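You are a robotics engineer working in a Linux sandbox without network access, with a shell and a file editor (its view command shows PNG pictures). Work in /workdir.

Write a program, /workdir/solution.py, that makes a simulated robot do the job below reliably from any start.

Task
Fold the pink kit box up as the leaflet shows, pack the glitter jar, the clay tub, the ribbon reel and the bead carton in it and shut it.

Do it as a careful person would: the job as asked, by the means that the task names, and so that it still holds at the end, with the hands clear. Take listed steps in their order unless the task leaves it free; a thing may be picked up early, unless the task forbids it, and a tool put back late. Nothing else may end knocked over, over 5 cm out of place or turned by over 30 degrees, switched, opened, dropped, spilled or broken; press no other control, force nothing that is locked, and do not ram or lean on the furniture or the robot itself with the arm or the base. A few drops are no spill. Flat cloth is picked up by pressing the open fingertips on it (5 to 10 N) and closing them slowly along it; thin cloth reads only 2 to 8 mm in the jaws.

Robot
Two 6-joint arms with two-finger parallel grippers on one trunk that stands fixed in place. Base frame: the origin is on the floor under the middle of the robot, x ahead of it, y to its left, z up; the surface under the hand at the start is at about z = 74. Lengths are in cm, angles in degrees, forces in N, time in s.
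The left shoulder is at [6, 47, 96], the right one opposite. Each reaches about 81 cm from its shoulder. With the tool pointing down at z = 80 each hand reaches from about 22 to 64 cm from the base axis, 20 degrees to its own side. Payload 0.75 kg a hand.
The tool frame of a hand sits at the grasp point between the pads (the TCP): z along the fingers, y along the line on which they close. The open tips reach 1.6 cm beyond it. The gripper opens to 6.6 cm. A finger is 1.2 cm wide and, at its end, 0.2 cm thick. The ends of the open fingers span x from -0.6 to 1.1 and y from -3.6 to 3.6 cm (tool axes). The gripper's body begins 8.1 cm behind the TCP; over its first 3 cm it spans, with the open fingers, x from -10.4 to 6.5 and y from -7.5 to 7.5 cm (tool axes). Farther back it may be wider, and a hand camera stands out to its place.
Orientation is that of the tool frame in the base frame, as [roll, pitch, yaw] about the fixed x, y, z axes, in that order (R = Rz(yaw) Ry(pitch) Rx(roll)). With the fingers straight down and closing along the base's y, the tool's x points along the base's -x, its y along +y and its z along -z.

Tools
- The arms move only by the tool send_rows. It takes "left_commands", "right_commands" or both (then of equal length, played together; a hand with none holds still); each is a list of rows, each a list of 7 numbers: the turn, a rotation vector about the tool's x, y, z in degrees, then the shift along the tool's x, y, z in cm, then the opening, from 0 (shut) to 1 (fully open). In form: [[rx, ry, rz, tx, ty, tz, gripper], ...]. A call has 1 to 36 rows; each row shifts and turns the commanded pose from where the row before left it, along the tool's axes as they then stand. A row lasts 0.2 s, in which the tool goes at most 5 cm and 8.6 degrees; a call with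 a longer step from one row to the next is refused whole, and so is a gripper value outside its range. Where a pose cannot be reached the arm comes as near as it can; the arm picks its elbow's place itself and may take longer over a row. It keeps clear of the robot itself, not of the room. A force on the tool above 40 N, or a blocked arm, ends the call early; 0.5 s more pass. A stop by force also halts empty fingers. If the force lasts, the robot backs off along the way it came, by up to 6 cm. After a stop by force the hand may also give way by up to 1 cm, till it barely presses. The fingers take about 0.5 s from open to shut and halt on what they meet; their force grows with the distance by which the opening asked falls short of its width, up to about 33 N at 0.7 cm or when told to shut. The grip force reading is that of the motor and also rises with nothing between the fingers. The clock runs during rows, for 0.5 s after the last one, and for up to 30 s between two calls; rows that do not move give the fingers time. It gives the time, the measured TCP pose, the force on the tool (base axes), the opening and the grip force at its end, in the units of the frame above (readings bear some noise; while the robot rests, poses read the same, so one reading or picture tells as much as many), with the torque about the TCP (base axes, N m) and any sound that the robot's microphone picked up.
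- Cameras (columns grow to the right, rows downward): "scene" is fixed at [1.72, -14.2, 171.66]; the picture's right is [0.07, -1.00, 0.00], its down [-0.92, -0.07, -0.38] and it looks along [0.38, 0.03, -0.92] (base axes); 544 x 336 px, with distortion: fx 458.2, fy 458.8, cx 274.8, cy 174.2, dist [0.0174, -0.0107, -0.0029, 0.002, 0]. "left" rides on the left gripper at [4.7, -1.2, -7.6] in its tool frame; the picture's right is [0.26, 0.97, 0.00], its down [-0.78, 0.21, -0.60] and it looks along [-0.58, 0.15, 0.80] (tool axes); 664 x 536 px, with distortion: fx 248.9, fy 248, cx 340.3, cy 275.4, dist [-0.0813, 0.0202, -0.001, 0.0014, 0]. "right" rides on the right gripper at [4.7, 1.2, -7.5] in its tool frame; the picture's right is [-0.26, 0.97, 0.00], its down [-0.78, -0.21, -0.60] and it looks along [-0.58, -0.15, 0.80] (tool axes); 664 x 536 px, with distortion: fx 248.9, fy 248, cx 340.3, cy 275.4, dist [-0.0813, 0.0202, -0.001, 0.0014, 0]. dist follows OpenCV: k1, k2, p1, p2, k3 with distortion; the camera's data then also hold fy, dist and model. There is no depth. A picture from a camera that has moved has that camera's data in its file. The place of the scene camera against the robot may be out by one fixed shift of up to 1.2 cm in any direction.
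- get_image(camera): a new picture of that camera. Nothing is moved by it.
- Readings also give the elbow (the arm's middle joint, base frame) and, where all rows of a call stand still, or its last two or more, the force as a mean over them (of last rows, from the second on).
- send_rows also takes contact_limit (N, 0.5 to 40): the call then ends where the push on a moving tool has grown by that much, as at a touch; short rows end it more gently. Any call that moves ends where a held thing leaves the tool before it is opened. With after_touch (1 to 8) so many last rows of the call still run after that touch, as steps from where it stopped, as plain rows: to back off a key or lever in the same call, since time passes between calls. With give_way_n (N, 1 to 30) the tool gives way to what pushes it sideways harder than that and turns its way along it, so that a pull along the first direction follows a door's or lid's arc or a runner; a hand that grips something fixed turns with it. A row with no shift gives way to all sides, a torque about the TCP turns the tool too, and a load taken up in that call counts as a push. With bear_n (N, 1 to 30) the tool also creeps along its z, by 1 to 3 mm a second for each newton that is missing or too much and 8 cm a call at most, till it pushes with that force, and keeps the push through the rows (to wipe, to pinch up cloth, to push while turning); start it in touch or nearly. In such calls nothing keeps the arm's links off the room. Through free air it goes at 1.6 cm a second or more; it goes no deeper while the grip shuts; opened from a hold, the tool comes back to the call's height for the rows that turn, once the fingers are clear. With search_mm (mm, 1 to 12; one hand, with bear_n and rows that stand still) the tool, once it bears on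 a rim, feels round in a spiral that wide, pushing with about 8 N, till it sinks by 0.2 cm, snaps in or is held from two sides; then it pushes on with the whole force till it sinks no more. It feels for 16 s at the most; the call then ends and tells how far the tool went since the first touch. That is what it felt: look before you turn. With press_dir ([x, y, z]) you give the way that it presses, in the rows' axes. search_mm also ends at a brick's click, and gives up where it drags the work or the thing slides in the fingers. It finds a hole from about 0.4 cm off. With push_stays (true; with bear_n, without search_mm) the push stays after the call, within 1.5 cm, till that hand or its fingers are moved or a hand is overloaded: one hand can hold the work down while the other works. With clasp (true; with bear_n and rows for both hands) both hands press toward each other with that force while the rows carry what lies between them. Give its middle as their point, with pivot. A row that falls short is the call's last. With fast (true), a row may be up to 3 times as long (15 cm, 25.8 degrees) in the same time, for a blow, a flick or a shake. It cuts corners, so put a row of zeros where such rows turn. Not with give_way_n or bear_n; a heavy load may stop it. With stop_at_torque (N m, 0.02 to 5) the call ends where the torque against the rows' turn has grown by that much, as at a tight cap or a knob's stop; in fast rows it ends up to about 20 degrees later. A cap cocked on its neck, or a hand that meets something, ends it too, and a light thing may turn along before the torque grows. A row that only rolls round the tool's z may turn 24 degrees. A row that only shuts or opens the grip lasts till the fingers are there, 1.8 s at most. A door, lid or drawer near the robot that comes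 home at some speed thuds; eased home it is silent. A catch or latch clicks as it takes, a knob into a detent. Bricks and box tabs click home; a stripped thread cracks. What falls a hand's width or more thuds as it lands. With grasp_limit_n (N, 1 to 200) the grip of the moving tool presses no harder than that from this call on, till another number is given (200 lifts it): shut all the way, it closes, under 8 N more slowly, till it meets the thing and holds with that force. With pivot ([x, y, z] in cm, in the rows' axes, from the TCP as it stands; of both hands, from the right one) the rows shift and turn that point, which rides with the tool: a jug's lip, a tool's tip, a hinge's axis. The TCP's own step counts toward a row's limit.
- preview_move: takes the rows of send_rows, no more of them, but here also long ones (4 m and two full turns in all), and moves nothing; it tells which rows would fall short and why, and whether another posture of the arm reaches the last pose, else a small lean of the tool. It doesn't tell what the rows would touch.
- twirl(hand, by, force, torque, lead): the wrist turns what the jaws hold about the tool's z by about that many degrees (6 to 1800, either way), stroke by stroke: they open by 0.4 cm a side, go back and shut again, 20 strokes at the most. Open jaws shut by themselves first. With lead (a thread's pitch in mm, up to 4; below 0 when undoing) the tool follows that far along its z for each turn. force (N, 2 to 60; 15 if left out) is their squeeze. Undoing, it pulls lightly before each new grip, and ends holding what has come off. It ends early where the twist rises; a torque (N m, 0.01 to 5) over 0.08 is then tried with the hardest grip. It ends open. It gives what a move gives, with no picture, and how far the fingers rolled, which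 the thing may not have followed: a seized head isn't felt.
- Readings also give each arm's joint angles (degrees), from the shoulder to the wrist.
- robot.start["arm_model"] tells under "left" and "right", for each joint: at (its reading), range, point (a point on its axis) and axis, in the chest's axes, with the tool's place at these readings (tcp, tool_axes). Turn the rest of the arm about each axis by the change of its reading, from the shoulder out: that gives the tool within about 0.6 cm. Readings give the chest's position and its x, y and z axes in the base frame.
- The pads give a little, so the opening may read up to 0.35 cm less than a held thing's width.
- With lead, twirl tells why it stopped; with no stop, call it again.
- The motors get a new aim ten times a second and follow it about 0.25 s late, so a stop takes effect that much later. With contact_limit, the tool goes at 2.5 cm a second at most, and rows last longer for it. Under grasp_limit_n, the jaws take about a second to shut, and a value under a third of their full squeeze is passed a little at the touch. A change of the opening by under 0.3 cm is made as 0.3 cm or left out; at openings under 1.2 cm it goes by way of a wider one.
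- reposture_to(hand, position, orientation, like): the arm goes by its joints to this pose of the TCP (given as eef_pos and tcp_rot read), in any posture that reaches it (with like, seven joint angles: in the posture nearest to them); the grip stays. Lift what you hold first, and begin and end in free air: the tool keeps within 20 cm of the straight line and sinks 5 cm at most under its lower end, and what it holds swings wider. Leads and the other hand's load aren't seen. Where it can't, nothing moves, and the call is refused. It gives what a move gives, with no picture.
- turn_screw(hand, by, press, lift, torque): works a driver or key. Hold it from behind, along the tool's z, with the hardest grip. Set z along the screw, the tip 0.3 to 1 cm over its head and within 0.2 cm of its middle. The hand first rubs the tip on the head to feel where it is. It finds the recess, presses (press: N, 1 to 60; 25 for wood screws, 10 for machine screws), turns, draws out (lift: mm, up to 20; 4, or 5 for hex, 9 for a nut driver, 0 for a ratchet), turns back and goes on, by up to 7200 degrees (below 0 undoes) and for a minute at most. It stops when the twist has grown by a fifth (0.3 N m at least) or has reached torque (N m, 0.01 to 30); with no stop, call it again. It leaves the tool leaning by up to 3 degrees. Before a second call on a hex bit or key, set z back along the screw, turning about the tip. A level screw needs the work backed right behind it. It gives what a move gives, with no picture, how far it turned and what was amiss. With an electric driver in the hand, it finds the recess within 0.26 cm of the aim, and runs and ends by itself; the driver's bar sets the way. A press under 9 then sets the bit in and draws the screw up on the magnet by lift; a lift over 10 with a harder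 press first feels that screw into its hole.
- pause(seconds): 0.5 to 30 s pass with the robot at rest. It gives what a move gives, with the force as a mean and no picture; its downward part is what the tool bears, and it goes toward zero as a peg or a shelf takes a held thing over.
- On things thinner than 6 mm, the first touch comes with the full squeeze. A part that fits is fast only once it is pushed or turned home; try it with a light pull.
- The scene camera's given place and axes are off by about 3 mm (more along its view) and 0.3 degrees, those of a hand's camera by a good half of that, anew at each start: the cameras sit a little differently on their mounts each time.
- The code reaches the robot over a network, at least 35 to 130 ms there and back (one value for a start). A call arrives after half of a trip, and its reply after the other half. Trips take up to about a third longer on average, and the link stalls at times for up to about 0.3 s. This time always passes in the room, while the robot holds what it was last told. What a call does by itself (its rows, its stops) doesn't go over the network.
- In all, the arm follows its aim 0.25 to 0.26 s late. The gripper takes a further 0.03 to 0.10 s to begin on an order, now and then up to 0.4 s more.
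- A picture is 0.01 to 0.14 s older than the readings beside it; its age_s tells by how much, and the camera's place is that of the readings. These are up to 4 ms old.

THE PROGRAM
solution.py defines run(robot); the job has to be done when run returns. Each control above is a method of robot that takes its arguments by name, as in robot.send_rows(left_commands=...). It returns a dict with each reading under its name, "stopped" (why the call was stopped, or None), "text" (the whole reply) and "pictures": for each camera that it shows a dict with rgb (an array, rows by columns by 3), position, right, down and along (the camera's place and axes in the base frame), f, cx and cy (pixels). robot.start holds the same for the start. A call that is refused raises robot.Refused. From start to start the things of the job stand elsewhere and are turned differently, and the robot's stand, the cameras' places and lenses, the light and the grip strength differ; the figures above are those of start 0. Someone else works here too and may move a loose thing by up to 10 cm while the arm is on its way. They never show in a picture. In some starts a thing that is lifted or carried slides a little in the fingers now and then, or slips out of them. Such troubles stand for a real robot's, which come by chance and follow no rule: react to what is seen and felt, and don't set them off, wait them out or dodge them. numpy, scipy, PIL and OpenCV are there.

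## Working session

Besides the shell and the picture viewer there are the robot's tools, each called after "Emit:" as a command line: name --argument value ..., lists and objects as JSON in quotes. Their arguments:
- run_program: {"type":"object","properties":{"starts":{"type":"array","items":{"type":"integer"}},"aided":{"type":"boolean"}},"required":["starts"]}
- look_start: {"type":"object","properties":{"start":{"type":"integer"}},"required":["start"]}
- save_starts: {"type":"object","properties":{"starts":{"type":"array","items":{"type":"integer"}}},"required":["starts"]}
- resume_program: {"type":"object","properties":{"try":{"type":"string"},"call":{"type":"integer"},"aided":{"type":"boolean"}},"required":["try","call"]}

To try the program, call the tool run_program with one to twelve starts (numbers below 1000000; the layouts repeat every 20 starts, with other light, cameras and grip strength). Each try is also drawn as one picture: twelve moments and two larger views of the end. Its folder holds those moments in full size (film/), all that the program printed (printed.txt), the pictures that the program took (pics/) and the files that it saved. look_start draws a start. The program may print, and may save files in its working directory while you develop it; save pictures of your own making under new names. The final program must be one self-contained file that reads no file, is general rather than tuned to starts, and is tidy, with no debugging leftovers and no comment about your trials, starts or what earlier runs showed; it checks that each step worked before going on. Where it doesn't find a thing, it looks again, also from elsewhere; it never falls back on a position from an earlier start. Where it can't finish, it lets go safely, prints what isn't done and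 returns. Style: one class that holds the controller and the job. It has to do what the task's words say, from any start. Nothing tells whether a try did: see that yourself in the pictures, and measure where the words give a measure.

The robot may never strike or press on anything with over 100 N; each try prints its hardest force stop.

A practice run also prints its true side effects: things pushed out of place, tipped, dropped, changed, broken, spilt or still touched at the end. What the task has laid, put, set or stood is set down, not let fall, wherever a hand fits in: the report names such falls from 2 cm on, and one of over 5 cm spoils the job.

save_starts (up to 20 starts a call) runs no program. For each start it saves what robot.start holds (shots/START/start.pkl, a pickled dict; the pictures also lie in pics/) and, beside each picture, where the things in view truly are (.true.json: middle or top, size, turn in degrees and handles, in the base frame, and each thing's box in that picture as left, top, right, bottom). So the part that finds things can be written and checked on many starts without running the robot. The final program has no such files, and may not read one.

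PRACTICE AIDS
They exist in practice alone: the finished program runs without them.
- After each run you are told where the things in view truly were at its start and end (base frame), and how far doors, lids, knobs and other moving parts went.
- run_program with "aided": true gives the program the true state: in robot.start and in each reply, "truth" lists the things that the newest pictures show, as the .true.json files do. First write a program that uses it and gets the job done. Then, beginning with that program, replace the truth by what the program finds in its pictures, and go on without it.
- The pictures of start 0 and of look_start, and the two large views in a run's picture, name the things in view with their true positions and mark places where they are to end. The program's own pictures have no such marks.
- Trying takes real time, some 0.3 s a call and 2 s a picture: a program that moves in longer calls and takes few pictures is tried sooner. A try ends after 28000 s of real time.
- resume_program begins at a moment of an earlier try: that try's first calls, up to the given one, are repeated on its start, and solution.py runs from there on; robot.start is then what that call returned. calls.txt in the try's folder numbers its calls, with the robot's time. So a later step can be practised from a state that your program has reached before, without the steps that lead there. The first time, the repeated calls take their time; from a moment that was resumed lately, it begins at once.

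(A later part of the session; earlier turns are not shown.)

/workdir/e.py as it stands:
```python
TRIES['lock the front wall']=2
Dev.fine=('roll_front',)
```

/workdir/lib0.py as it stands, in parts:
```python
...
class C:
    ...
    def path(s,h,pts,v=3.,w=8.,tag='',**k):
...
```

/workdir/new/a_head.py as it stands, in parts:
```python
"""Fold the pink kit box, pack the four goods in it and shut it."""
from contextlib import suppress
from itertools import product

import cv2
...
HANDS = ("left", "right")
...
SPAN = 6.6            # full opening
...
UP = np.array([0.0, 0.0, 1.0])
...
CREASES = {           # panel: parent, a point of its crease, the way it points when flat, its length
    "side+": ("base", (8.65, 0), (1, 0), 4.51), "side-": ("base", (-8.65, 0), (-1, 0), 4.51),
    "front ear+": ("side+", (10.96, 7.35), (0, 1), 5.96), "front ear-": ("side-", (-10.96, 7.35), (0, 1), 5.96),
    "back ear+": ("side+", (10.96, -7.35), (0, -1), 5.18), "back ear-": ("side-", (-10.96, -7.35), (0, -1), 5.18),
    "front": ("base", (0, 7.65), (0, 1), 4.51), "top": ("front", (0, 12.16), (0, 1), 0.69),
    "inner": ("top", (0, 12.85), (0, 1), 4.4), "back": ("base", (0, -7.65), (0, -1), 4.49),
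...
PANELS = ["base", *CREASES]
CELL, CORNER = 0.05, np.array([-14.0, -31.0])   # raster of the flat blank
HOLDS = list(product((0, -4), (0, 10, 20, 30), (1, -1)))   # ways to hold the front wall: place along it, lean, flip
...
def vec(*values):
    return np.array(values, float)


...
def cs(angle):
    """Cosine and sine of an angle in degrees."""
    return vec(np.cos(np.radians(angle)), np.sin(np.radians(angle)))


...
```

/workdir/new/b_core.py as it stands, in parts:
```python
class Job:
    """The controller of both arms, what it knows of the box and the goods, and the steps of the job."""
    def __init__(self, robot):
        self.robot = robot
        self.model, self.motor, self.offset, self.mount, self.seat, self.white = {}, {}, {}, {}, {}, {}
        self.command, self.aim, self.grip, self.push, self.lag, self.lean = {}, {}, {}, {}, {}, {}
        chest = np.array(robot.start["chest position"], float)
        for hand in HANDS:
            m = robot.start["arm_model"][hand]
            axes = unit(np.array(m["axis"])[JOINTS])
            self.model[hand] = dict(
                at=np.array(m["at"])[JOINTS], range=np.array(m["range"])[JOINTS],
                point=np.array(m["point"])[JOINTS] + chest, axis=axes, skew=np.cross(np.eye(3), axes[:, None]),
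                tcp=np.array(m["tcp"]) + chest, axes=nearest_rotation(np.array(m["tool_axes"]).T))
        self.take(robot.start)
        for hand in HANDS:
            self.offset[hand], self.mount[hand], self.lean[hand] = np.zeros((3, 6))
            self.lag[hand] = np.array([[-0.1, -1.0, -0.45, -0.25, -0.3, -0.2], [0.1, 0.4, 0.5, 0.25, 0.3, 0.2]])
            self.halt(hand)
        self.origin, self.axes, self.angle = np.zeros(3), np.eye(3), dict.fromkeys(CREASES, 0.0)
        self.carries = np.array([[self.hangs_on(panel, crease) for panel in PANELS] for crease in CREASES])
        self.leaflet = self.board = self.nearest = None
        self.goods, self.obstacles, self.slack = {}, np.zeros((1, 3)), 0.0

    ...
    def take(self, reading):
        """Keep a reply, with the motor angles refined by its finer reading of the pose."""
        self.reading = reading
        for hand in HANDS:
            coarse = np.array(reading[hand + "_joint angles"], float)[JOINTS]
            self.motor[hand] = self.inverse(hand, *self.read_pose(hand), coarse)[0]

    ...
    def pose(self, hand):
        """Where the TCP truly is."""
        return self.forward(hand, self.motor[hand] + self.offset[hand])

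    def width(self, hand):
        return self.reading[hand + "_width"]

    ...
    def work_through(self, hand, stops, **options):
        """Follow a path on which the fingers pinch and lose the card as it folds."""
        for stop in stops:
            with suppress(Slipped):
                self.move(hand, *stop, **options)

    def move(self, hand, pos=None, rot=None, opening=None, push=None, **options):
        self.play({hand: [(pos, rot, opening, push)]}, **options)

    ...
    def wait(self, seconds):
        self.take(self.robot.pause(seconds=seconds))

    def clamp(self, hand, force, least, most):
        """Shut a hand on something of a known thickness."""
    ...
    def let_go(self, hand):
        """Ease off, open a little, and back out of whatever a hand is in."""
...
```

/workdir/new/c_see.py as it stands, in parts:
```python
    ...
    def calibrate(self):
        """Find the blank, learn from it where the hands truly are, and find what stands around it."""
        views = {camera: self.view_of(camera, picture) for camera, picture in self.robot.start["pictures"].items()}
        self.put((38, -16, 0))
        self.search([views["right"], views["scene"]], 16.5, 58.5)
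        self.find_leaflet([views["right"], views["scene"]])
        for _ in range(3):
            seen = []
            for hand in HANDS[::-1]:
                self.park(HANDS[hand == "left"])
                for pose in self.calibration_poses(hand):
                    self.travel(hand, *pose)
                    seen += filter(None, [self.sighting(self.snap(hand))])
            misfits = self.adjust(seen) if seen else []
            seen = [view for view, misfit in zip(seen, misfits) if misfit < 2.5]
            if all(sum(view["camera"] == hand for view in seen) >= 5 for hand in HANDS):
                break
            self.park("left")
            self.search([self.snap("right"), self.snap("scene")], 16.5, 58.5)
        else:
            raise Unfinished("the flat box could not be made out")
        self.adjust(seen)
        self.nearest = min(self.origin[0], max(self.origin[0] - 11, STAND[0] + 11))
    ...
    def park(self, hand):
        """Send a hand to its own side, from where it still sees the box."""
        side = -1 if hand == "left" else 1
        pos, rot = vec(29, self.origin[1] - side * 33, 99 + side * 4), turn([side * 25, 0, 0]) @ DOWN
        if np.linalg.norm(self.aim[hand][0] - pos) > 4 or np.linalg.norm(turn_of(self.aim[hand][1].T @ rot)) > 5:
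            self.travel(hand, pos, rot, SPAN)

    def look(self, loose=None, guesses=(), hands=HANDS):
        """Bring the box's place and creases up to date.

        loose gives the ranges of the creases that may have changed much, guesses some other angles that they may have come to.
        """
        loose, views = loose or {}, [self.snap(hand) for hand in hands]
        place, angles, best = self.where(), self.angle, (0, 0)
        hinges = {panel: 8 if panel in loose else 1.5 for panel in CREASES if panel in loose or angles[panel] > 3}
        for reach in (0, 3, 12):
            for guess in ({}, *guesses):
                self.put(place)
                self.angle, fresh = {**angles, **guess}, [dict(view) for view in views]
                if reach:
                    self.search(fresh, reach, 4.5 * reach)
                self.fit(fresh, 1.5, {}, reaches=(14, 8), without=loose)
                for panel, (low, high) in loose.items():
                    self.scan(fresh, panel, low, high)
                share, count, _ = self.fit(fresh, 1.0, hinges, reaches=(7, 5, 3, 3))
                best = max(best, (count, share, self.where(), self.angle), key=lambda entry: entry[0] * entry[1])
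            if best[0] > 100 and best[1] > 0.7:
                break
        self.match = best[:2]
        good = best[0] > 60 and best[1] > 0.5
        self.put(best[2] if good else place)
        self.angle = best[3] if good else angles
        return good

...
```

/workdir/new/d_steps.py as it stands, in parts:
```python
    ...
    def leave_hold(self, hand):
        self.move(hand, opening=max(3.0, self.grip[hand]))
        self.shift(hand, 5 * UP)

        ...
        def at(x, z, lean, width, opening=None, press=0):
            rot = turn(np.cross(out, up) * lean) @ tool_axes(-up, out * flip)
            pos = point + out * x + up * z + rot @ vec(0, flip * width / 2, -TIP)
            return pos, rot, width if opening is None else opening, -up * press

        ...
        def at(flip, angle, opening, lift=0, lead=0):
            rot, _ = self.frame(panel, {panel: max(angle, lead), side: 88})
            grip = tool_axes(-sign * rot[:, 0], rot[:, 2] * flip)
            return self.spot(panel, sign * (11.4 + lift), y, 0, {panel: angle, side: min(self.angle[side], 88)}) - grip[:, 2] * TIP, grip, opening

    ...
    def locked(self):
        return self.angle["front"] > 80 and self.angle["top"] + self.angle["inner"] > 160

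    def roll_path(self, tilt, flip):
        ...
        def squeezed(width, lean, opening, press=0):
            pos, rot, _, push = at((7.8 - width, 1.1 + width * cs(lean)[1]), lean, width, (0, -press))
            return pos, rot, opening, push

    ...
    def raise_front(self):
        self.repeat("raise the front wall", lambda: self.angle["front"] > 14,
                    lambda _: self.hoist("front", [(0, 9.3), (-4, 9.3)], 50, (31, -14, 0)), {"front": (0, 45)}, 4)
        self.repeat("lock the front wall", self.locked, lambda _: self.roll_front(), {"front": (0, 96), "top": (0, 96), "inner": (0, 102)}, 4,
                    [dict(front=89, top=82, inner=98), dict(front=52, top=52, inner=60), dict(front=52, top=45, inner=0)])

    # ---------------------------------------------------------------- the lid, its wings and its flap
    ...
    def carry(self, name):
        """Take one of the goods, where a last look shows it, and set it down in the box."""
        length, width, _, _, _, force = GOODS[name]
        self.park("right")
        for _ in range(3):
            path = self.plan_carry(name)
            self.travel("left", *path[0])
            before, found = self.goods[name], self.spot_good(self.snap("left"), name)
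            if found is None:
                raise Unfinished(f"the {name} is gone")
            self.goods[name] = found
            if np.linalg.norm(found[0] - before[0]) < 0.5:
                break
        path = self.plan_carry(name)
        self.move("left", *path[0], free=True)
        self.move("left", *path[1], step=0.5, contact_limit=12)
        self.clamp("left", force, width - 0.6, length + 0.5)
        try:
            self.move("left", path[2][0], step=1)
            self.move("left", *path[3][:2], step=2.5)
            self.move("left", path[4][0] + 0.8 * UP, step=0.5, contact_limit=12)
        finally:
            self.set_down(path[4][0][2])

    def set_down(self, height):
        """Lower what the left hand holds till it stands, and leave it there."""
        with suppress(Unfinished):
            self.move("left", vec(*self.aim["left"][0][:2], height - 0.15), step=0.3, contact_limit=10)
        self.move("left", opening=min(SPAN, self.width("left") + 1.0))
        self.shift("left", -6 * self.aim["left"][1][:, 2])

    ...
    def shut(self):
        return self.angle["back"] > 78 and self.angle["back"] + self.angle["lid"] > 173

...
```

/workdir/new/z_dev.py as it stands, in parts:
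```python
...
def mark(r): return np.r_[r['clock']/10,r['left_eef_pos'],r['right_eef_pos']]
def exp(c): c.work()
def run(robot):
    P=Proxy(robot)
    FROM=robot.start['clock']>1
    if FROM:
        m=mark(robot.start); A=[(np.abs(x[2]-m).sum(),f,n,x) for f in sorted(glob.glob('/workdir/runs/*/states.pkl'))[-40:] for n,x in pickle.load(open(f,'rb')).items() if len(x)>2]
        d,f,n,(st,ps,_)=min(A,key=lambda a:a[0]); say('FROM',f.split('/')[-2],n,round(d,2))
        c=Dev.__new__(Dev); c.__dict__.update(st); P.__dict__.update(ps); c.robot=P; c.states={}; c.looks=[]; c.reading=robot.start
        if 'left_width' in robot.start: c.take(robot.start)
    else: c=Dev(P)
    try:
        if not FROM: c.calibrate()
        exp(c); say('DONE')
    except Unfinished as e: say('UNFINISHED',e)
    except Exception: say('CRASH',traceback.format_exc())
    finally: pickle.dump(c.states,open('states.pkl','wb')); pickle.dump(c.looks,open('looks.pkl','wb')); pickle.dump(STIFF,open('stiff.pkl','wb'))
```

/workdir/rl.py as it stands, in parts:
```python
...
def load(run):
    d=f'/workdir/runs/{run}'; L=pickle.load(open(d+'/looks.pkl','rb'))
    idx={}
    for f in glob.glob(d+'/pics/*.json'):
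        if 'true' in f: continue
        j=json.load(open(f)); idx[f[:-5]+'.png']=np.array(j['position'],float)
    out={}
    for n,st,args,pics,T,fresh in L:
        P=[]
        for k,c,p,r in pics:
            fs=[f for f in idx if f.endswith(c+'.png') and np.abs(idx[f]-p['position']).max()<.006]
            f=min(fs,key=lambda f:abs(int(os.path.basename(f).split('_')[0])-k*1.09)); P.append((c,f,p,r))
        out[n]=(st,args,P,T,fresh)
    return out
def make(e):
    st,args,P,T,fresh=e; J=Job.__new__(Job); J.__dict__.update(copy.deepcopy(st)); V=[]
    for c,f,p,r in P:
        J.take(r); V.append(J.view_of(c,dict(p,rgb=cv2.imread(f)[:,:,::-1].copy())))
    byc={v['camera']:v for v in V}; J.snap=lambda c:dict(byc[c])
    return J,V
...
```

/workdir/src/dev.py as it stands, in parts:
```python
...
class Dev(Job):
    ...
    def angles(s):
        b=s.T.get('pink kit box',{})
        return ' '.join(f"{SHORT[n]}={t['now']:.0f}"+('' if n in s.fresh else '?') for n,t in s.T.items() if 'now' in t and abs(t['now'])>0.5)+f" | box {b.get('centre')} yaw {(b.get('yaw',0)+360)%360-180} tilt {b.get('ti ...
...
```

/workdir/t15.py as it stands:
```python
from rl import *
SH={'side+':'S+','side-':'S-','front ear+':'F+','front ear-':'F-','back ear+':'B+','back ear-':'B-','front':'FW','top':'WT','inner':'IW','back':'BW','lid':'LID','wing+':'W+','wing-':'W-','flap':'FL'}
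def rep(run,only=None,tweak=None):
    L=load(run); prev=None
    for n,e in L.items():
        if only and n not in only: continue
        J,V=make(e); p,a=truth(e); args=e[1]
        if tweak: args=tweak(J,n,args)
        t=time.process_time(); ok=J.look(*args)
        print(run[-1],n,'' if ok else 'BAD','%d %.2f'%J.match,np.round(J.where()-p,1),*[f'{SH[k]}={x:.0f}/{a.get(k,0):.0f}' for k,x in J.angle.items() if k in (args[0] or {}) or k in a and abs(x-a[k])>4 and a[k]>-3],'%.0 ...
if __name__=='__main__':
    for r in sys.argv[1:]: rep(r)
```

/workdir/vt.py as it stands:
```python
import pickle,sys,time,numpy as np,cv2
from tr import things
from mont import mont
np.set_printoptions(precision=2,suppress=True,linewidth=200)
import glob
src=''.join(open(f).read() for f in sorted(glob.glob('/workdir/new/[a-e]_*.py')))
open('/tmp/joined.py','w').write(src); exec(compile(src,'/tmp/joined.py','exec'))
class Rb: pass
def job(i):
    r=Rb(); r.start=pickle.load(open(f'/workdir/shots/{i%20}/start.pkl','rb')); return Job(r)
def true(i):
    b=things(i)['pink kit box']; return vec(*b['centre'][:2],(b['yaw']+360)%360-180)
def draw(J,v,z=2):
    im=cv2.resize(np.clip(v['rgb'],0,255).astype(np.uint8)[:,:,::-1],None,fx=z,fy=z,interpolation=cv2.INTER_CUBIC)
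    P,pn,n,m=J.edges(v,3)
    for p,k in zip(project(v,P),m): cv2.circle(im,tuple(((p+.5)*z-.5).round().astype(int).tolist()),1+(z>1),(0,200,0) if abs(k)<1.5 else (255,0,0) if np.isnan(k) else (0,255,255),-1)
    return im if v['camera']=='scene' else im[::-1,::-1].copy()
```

```bash
cd /workdir; W=150 ./lg 046_start3 'LOOK' | sed -n 8,15p; ls runs/046_start3/pics | grep png | sed -n 20,60p | tr '\n' ' '; python3 -c "
from rl import *
L=load('046_start3')
for n in (143,153,163): print(n,[(c,os.path.basename(f)) for c,f,p,r in L[n][2]])
"
```

```text
#102 LOOK  516 0.88 [ 36.  -12.7 -26.3] err [-0.6 -0.1 -0.3] S+=32/32 W+=-0/0 t=210 cpu 1
#112 LOOK  476 0.84 [ 35.2 -12.2 -26.4] err [-0.6 -0.  -0.4] S+=63/63 W+=0/0 t=234 cpu 1
#122 LOOK  465 0.87 [ 34.2 -11.7 -26.2] err [-0.6 -0.1 -0.2] S+=79/79 W+=-0/0 t=260 cpu 1
#133 LOOK  572 0.85 [ 35.  -14.   -0.4] err [-0.5 -0.  -0.4] t=278 cpu 0
#143 LOOK  541 0.84 [ 34.  -14.1  -0.5] err [-0.5 -0.1 -0.5] S+=82/82 W+=-0/0 t=304 cpu 1
#153 LOOK  492 0.81 [ 32.8 -13.9  -0.3] err [-0.5 -0.  -0.3] S+=84/84 F+=-0/-4 B+=-0/-4 W+=-0/0 t=330 cpu 1
#163 LOOK  570 0.86 [ 39.  -13.7 -11.3] err [-0.5 -0.1 -0.3] F+=-0/-4? B+=-0/-4 t=348 cpu 0
#183 LOOK  549 0.82 [ 38.6 -13.9 -10.2] err [-0.5 -0.2 -0.2] S-=21/22 F+=-0/-4 B+=-0/-4 W-=0/0? t=386 cpu 2
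052_left.png 053_right.png 064_left.png 065_right.png 075_left.png 076_right.png 086_left.png 087_right.png 104_left.png 105_right.png 115_left.png 116_right.png 127_left.png 128_right.png 139_left.png 140_right.png 150_left.png 151_right.png 162_left.png 163_right.png 174_left.png 175_right.png 185_left.png 186_right.png 196_left.png 197_right.png 218_left.png 219_right.png 229_left.png 230_right.png 240_left.png 241_right.png 251_left.png 252_right.png 263_left.png 264_right.png 274_left.png 275_right.png 295_left.png 296_right.png 315_left.png 143 [('left', '162_left.png'), ('right', '175_right.png')]
153 [('left', '162_left.png'), ('right', '186_right.png')]
163 [('left', '174_left.png'), ('right', '197_right.png')]
```

```bash
cd /workdir; python3 - <<'E'
p='rl.py'; s=open(p).read()
s=s.replace("    out={}\n","    out={}; num=lambda f:int(os.path.basename(f).split('_')[0]); last=-1\n")
s=s.replace("""            f=min(fs,key=lambda f:abs(int(os.path.basename(f).split('_')[0])-k*1.09)); P.append((c,f,p,r))""","""            f=min([f for f in fs if num(f)>last and (c=='right' or any(num(g)==num(f)+1 and np.abs(idx[g]-pics[-1][2]['position']).max()<.006 for g in idx))] or fs,key=num); last=num(f); P.append((c,f,p,r))""")
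open(p,'w').write(s)

p='new/b_core.py'; s=open(p).read()
s=s.replace('''        self.take(robot.start)
''','''        self.clicks = 0
        self.take(robot.start)
''')
s=s.replace('''        self.reading = reading
''','''        self.reading = reading
        self.clicks += sum(line.count("click") for line in reading.get("text", "").splitlines() if "heard" in line)
''')
open(p,'w').write(s)

p='new/a_head.py'; s=open(p).read()
s=s.replace('''CELL, CORNER''','''LOCKED = {"side+": 89.5, "side-": 89.5, "front ear+": 90.0, "front ear-": 90.0, "front": 89.5, "top": 88.0, "inner": 92.5}
CELL, CORNER''')
open(p,'w').write(s)

p='new/c_see.py'; s=open(p).read()
s=s.replace('''        hinges = {panel: 8 if panel in loose else 1.5 for panel in CREASES if panel in loose or angles[panel] > 3}
''','''        hinges = {panel: 1.5 for panel in CREASES if angles[panel] > 3 and not (panel in LOCKED and self.locked())}
        hinges.update(dict.fromkeys(loose, 8))
''')
open(p,'w').write(s)

p='new/d_steps.py'; s=open(p).read()
s=s.replace('''at((7.8 - width, 1.1 + width * cs(lean)[1])''','''at((7.8 - width, 0.9 + width * cs(lean)[1])''')
s=s.replace('''        for _ in range(3):
            self.work_through("left", squeeze, step=0.2, swing=2, grasp_limit_n=25)
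            if self.width("left") < 1.2:
                break
        self.clamp("left", 12, 0.6, 1.3)
        self.move("left", squeeze[-1][0] - 0.4 * UP, push=-15 * UP, step=0.1)
        self.wait(3)
        self.leave_hold("left")
''','''        for lower in (0, 0.3, 0.6, 0.9):
            self.work_through("left", [(pos - lower * UP, *rest) for pos, *rest in squeeze], step=0.2, swing=2, grasp_limit_n=25)
            if self.width("left") < 1.2:
                break
        heard, wall = self.clicks, squeeze[-1][0]
        for force in (15, 19, 23):
            self.clamp("left", 12, 0.6, 1.3)
            self.move("left", vec(*wall[:2], self.pose("left")[0][2] - 0.4), push=-force * UP, step=0.1)
            self.wait(2)
            if self.clicks > heard:
                break
            self.work_through("left", [(None, None, 1.3), (wall + 0.9 * UP, None, 1.3)], step=0.3)
        self.leave_hold("left")
''')
s=s.replace('''                    [dict(front=89, top=82, inner=98), dict(front=52, top=52, inner=60), dict(front=52, top=45, inner=0)])
''','''                    [LOCKED, dict(front=52, top=54, inner=35), dict(front=52, top=52, inner=60), dict(front=52, top=45, inner=0)])
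        self.angle.update(LOCKED)
''')
s=s.replace('''        try:
            self.move("left", path[2][0], step=1)
            self.move("left", *path[3][:2], step=2.5)
            self.move("left", path[4][0] + 0.8 * UP, step=0.5, contact_limit=12)
        finally:
            self.set_down(path[4][0][2])
''','''        try:
            self.move("left", path[2][0], step=1)
            self.move("left", *path[3][:2], step=2.5)
            self.move("left", path[4][0] + 0.8 * UP, step=0.5, contact_limit=12)
        except Slipped:
            raise
        except Unfinished:
            pass
        self.set_down(path[4][0][2])
''')
s=s.replace('''        self.move("left", opening=min(SPAN, self.width("left") + 1.0))
''','''        self.move("left", self.pose("left")[0] + 0.15 * UP, opening=min(SPAN, self.width("left") + 1.0))
''')
open(p,'w').write(s)
open('new/e_run.py','w').write('''
    # ---------------------------------------------------------------- the whole job

    def steps(self):
        """The steps in the leaflet's order: what each is called, and how it is done."""
        return [("find the box and the goods", self.calibrate),
                *((f"raise the {panel}", partial(self.raise_side, panel)) for panel in ("side+", "side-")),
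                *((f"fold the {panel}", partial(self.fold_ear, panel)) for panel in ("back ear-", "back ear+", "front ear+", "front ear-")),
                ("roll and lock the front wall", self.raise_front), ("raise the back wall and the lid", self.raise_back),
                *((f"fold the {panel}", partial(self.fold_wing, panel)) for panel in ("wing+", "wing-")),
                ("fold the flap", self.fold_flap), ("pack the goods", self.pack), ("shut the lid", self.shut_lid)]

    def work(self):
        steps = self.steps()
        try:
            while steps:
                steps[0][1]()
                del steps[0]
            print("The box is folded, packed and shut.")
        except (Unfinished, self.robot.Refused) as reason:
            print(f"Stopped: {reason}. Not done: " + "; ".join(name for name, _ in steps))
            for hand in HANDS:
                with suppress(self.robot.Refused):
                    self.let_go(hand)
        for hand in HANDS:
            with suppress(Unfinished, self.robot.Refused):
                self.park(hand)


def run(robot):
    Job(robot).work()
''')
p='new/a_head.py'; s=open(p).read()
s=s.replace("from contextlib import suppress\n","from contextlib import suppress\nfrom functools import partial\n")
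open(p,'w').write(s)
p='new/z_dev.py'; s=open(p).read()
s=s.replace("def exp(c): c.work()","""def exp(c):
    for n,f in c.steps()[1:]: f()
    for h in HANDS: c.park(h)""")
s=s.replace("c.robot=P; c.states={}","c.clicks=0; c.robot=P; c.states={}")
open(p,'w').write(s)
E
: > e.py; ./mk e.py; python3 t15.py 046_start3 | sed -n 9,14p; python3 -c "
import pickle; s=pickle.load(open('shots/4/start.pkl','rb')); print(list(s))"
```

```text
['stopped', 'text', 'clock', 'left_eef_pos', 'left_tcp_rot', 'left_contact_force', 'left_ft_torque', 'left_width', 'left_finger_force', 'left_joint angles', 'left_elbow', 'right_eef_pos', 'right_tcp_rot', 'right_contact_force', 'right_ft_torque', 'right_width', 'right_finger_force', 'right_joint angles', 'right_elbow', 'chest position', 'chest axes', 'pictures', 'arm_model']Traceback (most recent call last):
  File "/workdir/t15.py", line 12, in <module>
    for r in sys.argv[1:]: rep(r)
                           ~~~^^^
  File "/workdir/t15.py", line 7, in rep
    J,V=make(e); p,a=truth(e); args=e[1]
        ~~~~^^^
  File "/workdir/rl.py", line 22, in make
    J.take(r); V.append(J.view_of(c,dict(p,rgb=cv2.imread(f)[:,:,::-1].copy())))
    ~~~~~~^^^
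  File "/tmp/joined.py", line 245, in take
    self.clicks += sum(line.count("click") for line in reading.get("text", "").splitlines() if "heard" in line)
    ^^^^^^^^^^^
AttributeError: 'Job' object has no attribute 'clicks'
```

```bash
cd /workdir; (N=6 timeout 560 python3 dry.py 0 1 2 5 6 7 8 9 > /tmp/a.txt 2>&1 & N=6 timeout 560 python3 dry.py 11 13 14 15 16 17 18 19 > /tmp/b.txt 2>&1; wait); grep -E '^==|UNFIN|DONE|CRASH|TROUBLE' /tmp/a.txt /tmp/b.txt -h
```

```text
DONE
DONE
DONE
DONE
DONE
DONE
DONE
DONE
== 0 34s
== 1 19s
== 2 41s
== 5 18s
== 6 43s
== 7 37s
== 8 39s
== 9 16s
DONE
DONE
DONE
DONE
DONE
DONE
DONE
DONE
== 11 24s
== 13 34s
== 14 16s
== 15 17s
== 16 51s
== 17 22s
== 18 45s
== 19 18s
```

```bash
cd /workdir; sed -i 's/J.__dict__.update(copy.deepcopy(st)); V=\[\]/J.__dict__.update(copy.deepcopy(st)); J.clicks=0; V=[]/' rl.py
```

```text
(no output)
```

Emit:
run_program --starts '[0,1,2,5]' --aided true

```text
start 0: the program ran to its end; ended at 1074 s after 482 calls; force stops 0; side effects: none; picture: runs/049_start0/film.png
truly, at the start (base frame, cm): pink kit box middle [42.1, -18.5, 74.1], turned -170.0 degrees; glitter jar middle [41.7, 15.5, 76.5], turned -80.0 degrees; pink kit box inside top [42.1, -18.7, 74.3], turned -170.0 degrees; clay tub middle [43.1, 7.6, 76.4], turned -80.0 degrees; ribbon reel middle [31.8, 13.7, 75.9], turned -80.0 degrees; bead carton middle [33.2, 5.9, 76.0], turned -80.0 degrees; kit goods board middle [37.4, 10.7, 74.4], turned -80.0 degrees; pink kit box right side middle [31.3, -20.5, 74.1], turned to 0.0 degrees (shut 90.0, open 0.0); pink kit box right back ear middle [33.1, -30.2, 74.1], turned to 0.0 degrees (shut 90.0, open 0.0); pink kit box back wall middle [43.8, -28.3, 74.1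], turned to -0.0 degrees (shut 90.0, open 0.0); pink kit box right front ear middle [29.6, -10.4, 74.1], turned to -0.0 degrees (shut 90.0, open 0.0); pink kit box front wall middle [40.3, -8.8, 74.1], turned to -0.0 degrees (shut 90.0, open 0.0); pink kit box inner wall middle [39.4, -3.7, 74.1], turned to 0.0 degrees (shut 90.0, open 0.0); pink kit box wall top middle [39.9, -6.2, 74.1], turned to -0.0 degrees (shut 90.0, open 0.0); pink kit box right lid wing middle [35.8, -39.6, 74.1], turned to 0.0 degrees (shut 90.0, open 0.0); pink kit box left side middle [52.8, -16.6, 74.1], turned to 0.0 degrees (shut 90.0, open 0.0)
truly, at the end (base frame, cm): pink kit box middle [36.3, -7.3, 74.4], turned -179.0 degrees; glitter jar middle [41.7, 15.6, 76.5], turned -81.0 degrees; pink kit box inside top [36.3, -7.5, 74.6], turned -179.0 degrees; clay tub middle [43.0, 7.7, 76.4], turned -81.0 degrees; ribbon reel middle [31.9, 14.0, 75.9], turned -81.0 degrees; bead carton middle [33.1, 6.1, 76.0], turned -81.0 degrees; pink kit box left back ear middle [42.6, -14.5, 77.0], turned to 87.8 degrees (shut 90.0, open 0.0); pink kit box right back ear middle [30.3, -14.8, 77.0], turned to 86.8 degrees (shut 90.0, open 0.0); pink kit box back wall middle [36.5, -17.2, 74.6], turned to -5.5 degrees (shut 90.0, open 0.0); pink kit box left side middle [45.0, -7.1, 76.7], turned to 89.3 degrees (shut 90.0, open 0.0); pink kit box wall top middle [36.1, 0.2, 78.7], turned to 80.9 degrees (shut 90.0, open 0.0); pink kit box right side middle [27.6, -7.4, 76.7], turned to 89.3 degrees (shut 90.0, open 0.0); pink kit box lid middle [36.7, -26.6, 74.3], turned to 2.2 degrees (shut 90.0, open 0.0); pink kit box inner wall middle [36.1, -0.3, 76.6], turned to 98.1 degrees (shut 90.0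, open 0.0); pink kit box left lid wing middle [46.6, -26.7, 74.3], turned to 0.4 degrees (shut 90.0, open 0.0); pink kit box front wall middle [36.1, 0.4, 76.4], turned to 89.4 degrees (shut 90.0, open 0.0)
truly, parts that move: pink kit box right side turns from 90 (shut) to 0 (open) degrees: 0 at the start, 0 to 144.6 on the way, 89.3 at the end; pink kit box right back ear turns from 90 (shut) to 0 (open) degrees: 0 at the start, -23.8 to 148.2 on the way, 86.8 at the end; pink kit box back wall turns from 90 (shut) to 0 (open) degrees: -0 at the start, -13.8 to 12.1 on the way, -5.5 at the end; pink kit box right front ear turns from 90 (shut) to 0 (open) degrees: -0 at the start, -23.8 to 147.8 on the way, 89.6 at the end; pink kit box front wall turns from 90 (shut) to 0 (open) degrees: -0 at the start, -2.3 to 92 on the way, 89.4 at the end; pink kit box inner wall turns from 90 (shut) to 0 (open) degrees: 0 at the start, 0 to 106.4 on the way, 98.1 at the end; pink kit box wall top turns from 90 (shut) to 0 (open) degrees: -0 at the start, -0.1 to 97.5 on the way, 80.9 at the end; pink kit box right lid wing turns from 90 (shut) to 0 (open) degrees: 0 at the start, 0 to 1.4 on the way, 0.8 at the end

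start 1: the program ran to its end; ended at 1136 s after 563 calls; force stops 0; side effects: none; picture: runs/049_start1/film.png
truly, at the start (base frame, cm): pink kit box middle [34.8, -16.7, 74.1], turned 161.0 degrees; glitter jar middle [39.1, 21.6, 76.5], turned -87.0 degrees; pink kit box inside top [34.8, -16.8, 74.3], turned 161.0 degrees; clay tub middle [39.6, 13.6, 76.4], turned -87.0 degrees; ribbon reel middle [29.2, 21.0, 75.9], turned -87.0 degrees; bead carton middle [29.6, 13.0, 76.0], turned -87.0 degrees; kit goods board middle [34.4, 17.3, 74.4], turned -87.0 degrees; pink kit box front wall middle [38.0, -7.3, 74.1], turned to -0.0 degrees (shut 90.0, open 0.0); pink kit box wall top middle [38.9, -4.8, 74.1], turned to -0.0 degrees (shut 90.0, open 0.0); pink kit box inner wall middle [39.7, -2.4, 74.1], turned to 0.0 degrees (shut 90.0, open 0.0); pink kit box right front ear middle [27.8, -3.5, 74.1], turned to -0.0 degrees (shut 90.0, open 0.0); pink kit box right side middle [24.5, -13.1, 74.1], turned to 0.0 degrees (shut 90.0, open 0.0); pink kit box left front ear middle [48.4, -10.6, 74.1], turned to -0.0 degrees (shut 90.0, open 0.0); pink kit box left side middle [45.1, -20.2, 74.1], turned to 0.0 degrees (shut 90.0, open 0.0); pink kit box back wall middle [31.6, -26.1, 74.1], turned to -0.0 degrees (shut 90.0, open 0.0); leaflet middle [62.7, -14.5, 87.3], turned -96.0 degrees
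truly, at the end (base frame, cm): pink kit box inside top [33.7, -5.3, 74.3], turned -179.0 degrees; kit goods board middle [34.4, 17.3, 74.4], turned -87.0 degrees; pink kit box wall top middle [33.5, 2.3, 78.7], turned to 82.6 degrees (shut 90.0, open 0.0); pink kit box front wall middle [33.5, 2.6, 76.4], turned to 89.4 degrees (shut 90.0, open 0.0); pink kit box right front ear middle [27.7, 2.1, 76.4], turned to 89.6 degrees (shut 90.0, open 0.0); pink kit box inner wall middle [33.6, 1.9, 76.5], turned to 96.5 degrees (shut 90.0, open 0.0); pink kit box lid middle [33.7, -5.7, 78.3], turned to 94.3 degrees (shut 90.0, open 0.0); pink kit box right side middle [25.0, -5.3, 76.4], turned to 89.6 degrees (shut 90.0, open 0.0); pink kit box right back ear middle [27.7, -12.6, 76.4], turned to 89.4 degrees (shut 90.0, open 0.0); pink kit box right lid wing middle [25.4, -5.7, 76.6], turned to 87.6 degrees (shut 90.0, open 0.0); pink kit box back wall middle [33.9, -12.8, 76.4], turned to 88.3 degrees (shut 90.0, open 0.0); pink kit box left side middle [42.4, -4.9, 76.4], turned to 89.6 degrees (shut 90.0, open 0.0)
truly, parts that move: pink kit box front wall turns from 90 (shut) to 0 (open) degrees: -0 at the start, -5.3 to 90.5 on the way, 89.4 at the end; pink kit box wall top turns from 90 (shut) to 0 (open) degrees: -0 at the start, -0.1 to 97.2 on the way, 82.6 at the end; pink kit box inner wall turns from 90 (shut) to 0 (open) degrees: 0 at the start, 0 to 108.8 on the way, 96.5 at the end; pink kit box right front ear turns from 90 (shut) to 0 (open) degrees: -0 at the start, -23.5 to 149.4 on the way, 89.6 at the end; pink kit box right side turns from 90 (shut) to 0 (open) degrees: 0 at the start, 0 to 144.5 on the way, 89.6 at the end; pink kit box left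 front ear turns from 90 (shut) to 0 (open) degrees: -0 at the start, -19.6 to 147.3 on the way, 89.6 at the end; pink kit box left side turns from 90 (shut) to 0 (open) degrees: 0 at the start, 0 to 143 on the way, 89.6 at the end; pink kit box back wall turns from 90 (shut) to 0 (open) degrees: -0 at the start, -1.2 to 90.6 on the way, 88.3 at the end

start 2: the program ran to its end; ended at 1364 s after 688 calls; force stops 1, the hardest at 40 N; side effects: none; picture: runs/049_start2/film.png
truly, at the start (base frame, cm): pink kit box middle [34.2, -12.4, 74.1], turned 173.0 degrees; glitter jar middle [38.0, 20.3, 76.5], turned -88.0 degrees; pink kit box inside top [34.2, -12.6, 74.3], turned 173.0 degrees; clay tub middle [38.3, 12.3, 76.4], turned -88.0 degrees; ribbon reel middle [28.0, 20.0, 75.9], turned -88.0 degrees; bead carton middle [28.3, 12.0, 76.0], turned -88.0 degrees; pink kit box right side middle [23.4, -11.1, 74.1], turned to 0.0 degrees (shut 90.0, open 0.0); pink kit box front wall middle [35.5, -2.6, 74.1], turned to -0.0 degrees (shut 90.0, open 0.0); pink kit box back wall middle [33.0, -22.3, 74.1], turned to -0.0 degrees (shut 90.0, open 0.0); pink kit box wall top middle [35.8, 0.0, 74.1], turned to -0.0 degrees (shut 90.0, open 0.0); pink kit box left side middle [45.0, -13.8, 74.1], turned to 0.0 degrees (shut 90.0, open 0.0); pink kit box right front ear middle [24.7, -1.0, 74.1], turned to -0.0 degrees (shut 90.0, open 0.0); pink kit box right back ear middle [22.2, -20.8, 74.1], turned to 0.0 degrees (shut 90.0, open 0.0); pink kit box inner wall middle [36.1, 2.5, 74.1], turned to 0.0 degrees (shut 90.0, open 0.0); pink kit box left front ear middle [46.3, -3.7, 74.1], turned to -0.0 degrees (shut 90.0, open 0.0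); pink kit box left back ear middle [43.8, -23.6, 74.1], turned to 0.0 degrees (shut 90.0, open 0.0)
truly, at the end (base frame, cm): pink kit box inside top [33.1, -7.4, 74.3], turned -173.0 degrees; kit goods board middle [33.2, 16.2, 74.4], turned -88.0 degrees; pink kit box wall top middle [32.1, 0.1, 78.7], turned to 81.8 degrees (shut 90.0, open 0.0); pink kit box front wall middle [32.1, 0.4, 76.4], turned to 89.4 degrees (shut 90.0, open 0.0); pink kit box inner wall middle [32.2, -0.3, 76.5], turned to 97.2 degrees (shut 90.0, open 0.0); pink kit box back wall middle [34.0, -14.9, 76.4], turned to 87.4 degrees (shut 90.0, open 0.0); pink kit box lid middle [33.1, -7.9, 78.3], turned to 95.2 degrees (shut 90.0, open 0.0); pink kit box left side middle [41.6, -6.1, 76.4], turned to 89.6 degrees (shut 90.0, open 0.0); pink kit box right side middle [24.5, -8.3, 76.4], turned to 89.6 degrees (shut 90.0, open 0.0); pink kit box right lid wing middle [24.9, -8.7, 76.6], turned to 88.8 degrees (shut 90.0, open 0.0)
truly, parts that move: pink kit box right side turns from 90 (shut) to 0 (open) degrees: 0 at the start, 0 to 144.9 on the way, 89.6 at the end; pink kit box front wall turns from 90 (shut) to 0 (open) degrees: -0 at the start, -3.8 to 90.6 on the way, 89.4 at the end; pink kit box back wall turns from 90 (shut) to 0 (open) degrees: -0 at the start, -1.1 to 90.6 on the way, 87.4 at the end; pink kit box wall top turns from 90 (shut) to 0 (open) degrees: -0 at the start, -0.1 to 97.4 on the way, 81.8 at the end; pink kit box left side turns from 90 (shut) to 0 (open) degrees: 0 at the start, 0 to 144.5 on the way, 89.6 at the end; pink kit box right front ear turns from 90 (shut) to 0 (open) degrees: -0 at the start, -24.5 to 151 on the way, 89.6 at the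 end; pink kit box right back ear turns from 90 (shut) to 0 (open) degrees: 0 at the start, -24.5 to 148.4 on the way, 89.7 at the end; pink kit box inner wall turns from 90 (shut) to 0 (open) degrees: 0 at the start, 0 to 108.9 on the way, 97.2 at the end

start 5: the program ran to its end; ended at 1358 s after 657 calls; force stops 2, the hardest at 41 N; side effects: none; picture: runs/049_start5/film.png
truly, at the start (base frame, cm): pink kit box middle [32.9, -11.6, 74.1], turned -161.0 degrees; glitter jar middle [40.4, 19.2, 76.5], turned -101.0 degrees; pink kit box inside top [32.9, -11.8, 74.3], turned -161.0 degrees; clay tub middle [38.8, 11.4, 76.4], turned -101.0 degrees; ribbon reel middle [30.6, 21.2, 75.9], turned -101.0 degrees; bead carton middle [29.0, 13.4, 76.0], turned -101.0 degrees; pink kit box back wall middle [36.1, -21.0, 74.1], turned to -0.0 degrees (shut 90.0, open 0.0); pink kit box left back ear middle [46.4, -17.4, 74.1], turned to 0.0 degrees (shut 90.0, open 0.0); pink kit box left side middle [43.2, -8.1, 74.1], turned to 0.0 degrees (shut 90.0, open 0.0); pink kit box lid middle [39.1, -29.9, 74.1], turned to 0.0 degrees (shut 90.0, open 0.0); pink kit box left lid wing middle [48.6, -27.0, 74.1], turned to 0.0 degrees (shut 90.0, open 0.0); pink kit box front wall middle [29.6, -2.2, 74.1], turned to -0.0 degrees (shut 90.0, open 0.0); pink kit box right back ear middle [25.7, -24.5, 74.1], turned to 0.0 degrees (shut 90.0, open 0.0); pink kit box right side middle [22.5, -15.2, 74.1], turned to 0.0 degrees (shut 90.0, open 0.0); pink kit box left front ear middle [39.9, 1.5, 74.1], turned to -0.0 degrees (shut 90.0, open 0.0); pink kit box wall top middle [28.8, 0.2, 74.1], turned to -0.0 degrees (shut 90.0, open 0.0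)
truly, at the end (base frame, cm): pink kit box inside top [34.1, -6.4, 74.3], turned -171.0 degrees; kit goods board middle [34.7, 16.3, 74.4], turned -101.0 degrees; pink kit box wall top middle [33.0, 1.0, 78.7], turned to 81.1 degrees (shut 90.0, open 0.0); pink kit box front wall middle [32.9, 1.3, 76.4], turned to 89.4 degrees (shut 90.0, open 0.0); pink kit box inner wall middle [33.0, 0.6, 76.5], turned to 97.8 degrees (shut 90.0, open 0.0); pink kit box lid flap middle [33.1, 0.2, 76.2], turned to 84.4 degrees (shut 90.0, open 0.0); pink kit box back wall middle [35.3, -13.9, 76.4], turned to 87.4 degrees (shut 90.0, open 0.0); pink kit box lid middle [34.2, -6.9, 78.3], turned to 95.3 degrees (shut 90.0, open 0.0); pink kit box right side middle [25.6, -7.6, 76.4], turned to 89.7 degrees (shut 90.0, open 0.0); pink kit box left side middle [42.7, -4.9, 76.4], turned to 89.7 degrees (shut 90.0, open 0.0); pink kit box right lid wing middle [26.0, -8.0, 76.6], turned to 88.3 degrees (shut 90.0, open 0.0)
truly, parts that move: pink kit box back wall turns from 90 (shut) to 0 (open) degrees: -0 at the start, -1.1 to 90.6 on the way, 87.4 at the end; pink kit box left back ear turns from 90 (shut) to 0 (open) degrees: 0 at the start, -19.7 to 147.7 on the way, 89.4 at the end; pink kit box left side turns from 90 (shut) to 0 (open) degrees: 0 at the start, 0 to 143.2 on the way, 89.7 at the end; pink kit box lid turns from 90 (shut) to 0 (open) degrees: 0 at the start, -0.2 to 95.3 on the way, 95.3 at the end; pink kit box left lid wing turns from 90 (shut) to 0 (open) degrees: 0 at the start, 0 to 150.3 on the way, 88 at the end; pink kit box front wall turns from 90 (shut) to 0 (open) degrees: -0 at the start, -1.4 to 91.1 on the way, 89.4 at the end; pink kit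 box right back ear turns from 90 (shut) to 0 (open) degrees: 0 at the start, -20.1 to 148.6 on the way, 89.4 at the end; pink kit box right side turns from 90 (shut) to 0 (open) degrees: 0 at the start, 0 to 143.2 on the way, 89.7 at the end
```

```bash
cd /workdir; ./lg 049
```

```text
== 049_start0
#38; 
  !'the finger did not find the slit') #56 S+=-0/0; #71 S+=17/17; #81 S+=32/32; #91 S+=49/50; #101 S+=61/61; #111 S+=69/69; #121 S+=82/82; #131 S+=84/84; P[40 -17 6.] #141 ; #160 S-=21/22; #170 S-=39/39; #180 S-=62/62; #190 S-=74/74; P[40 -17 6.] #200 ; #210 S-=85/85 W-=2/1; #229 B-=88/88; #248 B+=88/88; P[38.5 -18.5 -18 ] #258 ; #280 F+=86/85; P[32.5 -23 -12 ] #291 ; #313 F-=88/87; #332 FW=19/23? BW=0/-7; P[34 -18.5 -36 ] #344 458,0.68 err[-0.3, 0.6, -0.5] FW=17/23 BW=0/-7; PNone #366 click, click #376 FW=89/89 WT=95/80 IW=93/99; P[35.5 -9.5 0 ] #389 WT=88/80 IW=92/99; 
  !'the right hand missed its hold') #409 WT=88/81 IW=92/98 BW=-0/-6 LID=-0/2; 
  !'the right hand missed its hold') #430 435,0.64 WT=88/81 IW=92/98 BW=-0/-6 LID=-0/2; P[35.5 -9.5 0 ] #442 WT=88/81 IW=92/98; 
  !'the right hand missed its hold') #462 WT=88/81 IW=92/98 BW=-1/-6 LID=0/2; 
  !'the right hand missed its hold') #482 WT=88/81 IW=92/98 BW=-0/-6 LID=-0/2; 
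UNFINISHED could not raise the back wall: the right hand missed its hold
== 049_start1
#40; #55 S+=19/18; #65 S+=38/39; #75 S+=63/63; #85 S+=80/80; #95 S+=84/85; P[39.5 -14 -12 ] #105 ; #125 S-=20/22; #135 S-=32/33; #145 S-=63/62; #155 S-=76/77; #165 S-=82/83; P[39.5 -14 -12 ] #176 ; #186 S-=85/86; #205 B-=88/88; #225 B+=87/87; P[36.5 -15.5 -6 ] #235 ; #255 F+=87/87; #278 F-=88/88; #297 FW=27/26?; #314 click, click #322 FW=88/89 WT=96/80 IW=90/99; #350 WT=88/81 IW=92/98? BW=39/40 LID=1/-0; P[38 -5 -24.] #362 WT=88/82 IW=92/97?; #380 WT=88/82 IW=92/97? BW=39/40 FL=-0/-6 W+=89/89; P[35 -6.5 24 ] #392 WT=88/82 IW=92/97? FL=-0/-6; #410 WT=88/82 IW=92/97? BW=38/39 FL=-0/-6 W-=87/87; P[35 -6.5 0 ] #422 WT=88/82 IW=92/97? FL=-0/-6; #440 WT=88/82 BW=40/41 FL=57/58; #462 WT=88/82; #485 WT=88/82; #506 WT=88/82; #529 WT=88/82; #562 WT=88/83 BW=85/88 LID=94/94 FL=66/86; 
DONE
== 049_start2
#39; 
  !move ended early: stopped in row 11 (right hand): the held thing left the tool; the commanded pose is now the m #58 S+=4/4; #73 S+=21/22; #83 err[0.2, 0.6, 0.6] S+=41/42; #93 S+=62/63; #103 S+=79/79; #113 S+=86/86; P[39.5 -14 -12 ] #123 err[0.3, 0.6, 1.3] ; #144 err[0.3, 0.6, 0.8] S-=20/22; #154 err[0.3, 0.6, 1.1] S-=34/34; #164 err[0.2, 0.6, 0.9] S-=62/60; #174 err[0.3, 0.6, 0.7] S-=77/78 W-=2/1?; #184 err[0.2, 0.7, 0.8] S-=85/86 W-=2/1?; #205 err[0.3, 0.7, 0.7] B-=88/88; #226 err[0.2, 0.7, 1.2] B+=87/87; P[36.5 -15.5 -6 ] #237 err[0.3, 0.6, 1.1] ; #256 err[0.3, 0.6, 1.2] F+=89/89; #280 err[0.3, 0.6, 0.8] F-=90/89; #302 err[0.3, 0.6, 0.9] FW=24/24?; P[32 -14 -6.] #312; 
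  !'a move ended early: stopped in row 1 (left hand): the force on the tool passed its limit at 40 N (the readings #345 err[0.3, 0.6, 1.2] FW=89/90 WT=6/76 IW=2/103; #367 click, click #377 err[0.3, 0.7, 1.3] FW=89/89 WT=23/80 IW=77/99; #417 FW=89/89 WT=93/81 IW=93/98; #447 err[0.3, 0.7, 0.9] WT=88/81 IW=92/98? BW=41/42 LID=2/0; P[36.5 -6.5 -18 ] #461 err[0.0, 0.7, 1.6] WT=88/81 IW=92/98?; P[38 -6.5 -24 ] #474 err[0.1, 0.6, 0.8] WT=88/81 IW=92/98?; P[39.5 -5 -30 ] #486 err[0.1, 0.6, 1.1] WT=88/81 IW=92/98; #506 err[0.2, 0.7, 1.0] WT=88/82 IW=92/97 BW=37/39 FL=-0/-7 W+=86/87; P[35 -6.5 24 ] #518 WT=88/82 IW=92/97? FL=-0/-7; #538 err[0.1, 0.7, 1.3] WT=88/82 IW=92/97? BW=36/38 W-=90/89; #558 err[0.1, 0.7, 1.1] WT=88/82 IW=92/97? BW=36/38 FL=58/59; #579 err[0.2, 0.6, 1.0] WT=88/82 IW=92/97?; #600 err[0.2, 0.6, 1.0] WT=88/82 IW=92/97?; #621 err[0.2, 0.6, 1.1] WT=88/82 IW=92/97?; #642 err[0.2, 0.6, 1.0] WT=88/82 IW=92/97?; P[33.5 -6.5 6 ] #655 err[0.2, 0.7, 0.8] WT=88/82 IW=92/97?; #687 WT=88/82 IW=92/97 BW=83/87 LID=94/95 FL=75/84; 
DONE
== 049_start5
#39; P[35 -14 0.] #48; #63 S+=17/18; #73 S+=35/36; #83 S+=60/60; #93 S+=75/75; #103 S+=82/82; #113 S+=85/85; P[39.5 -14 -12 ] #123 ; #142 S-=20/22; #152 S-=35/35; #162 S-=64/61; #172 S-=77/77; #182 S-=84/85; #203 B-=88/88; P[36.5 -15.5 -6 ] #213 ; #233 B+=87/87; #254 F+=87/86; #277 F-=84/83; #297 FW=24/24?; P[30.5 -15.5 -18 ] #307; #333 click, click 
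  !'a move ended early: stopped in row 1 (left hand): the force on the tool passed its limit at 41 N (the readings #347 FW=88/89 WT=31/80 IW=75/99; 
  !'a move ended early: stopped in row 18 (left hand): the force on the tool passed its limit at 40 N (the reading #388 FW=89/89 WT=93/81 IW=93/98; P[35 -8 0.] #402 WT=88/81 IW=92/98; #431 WT=88/81 IW=92/98? BW=35/35 LID=14/14; P[36.5 -6.5 -18 ] #445 WT=88/81 IW=92/98?; #465 WT=88/81 IW=92/98? BW=29/30 W+=89/89; P[35 -6.5 24 ] #477 WT=88/81 IW=92/98?; #495 WT=88/81 IW=92/98? BW=29/29 W-=90/89; #513 WT=88/81 IW=92/98? BW=31/30 FL=58/58; #536 WT=88/81 IW=92/98?; #559 WT=88/81 IW=92/98?; #583 WT=88/81 IW=92/98?; #607 WT=88/81 IW=92/98?; P[33.5 -6.5 6 ] #623 WT=88/81 IW=92/98?; #655 WT=88/81 IW=92/98 BW=84/87 LID=101/95 FL=60/84; 
DONE
```

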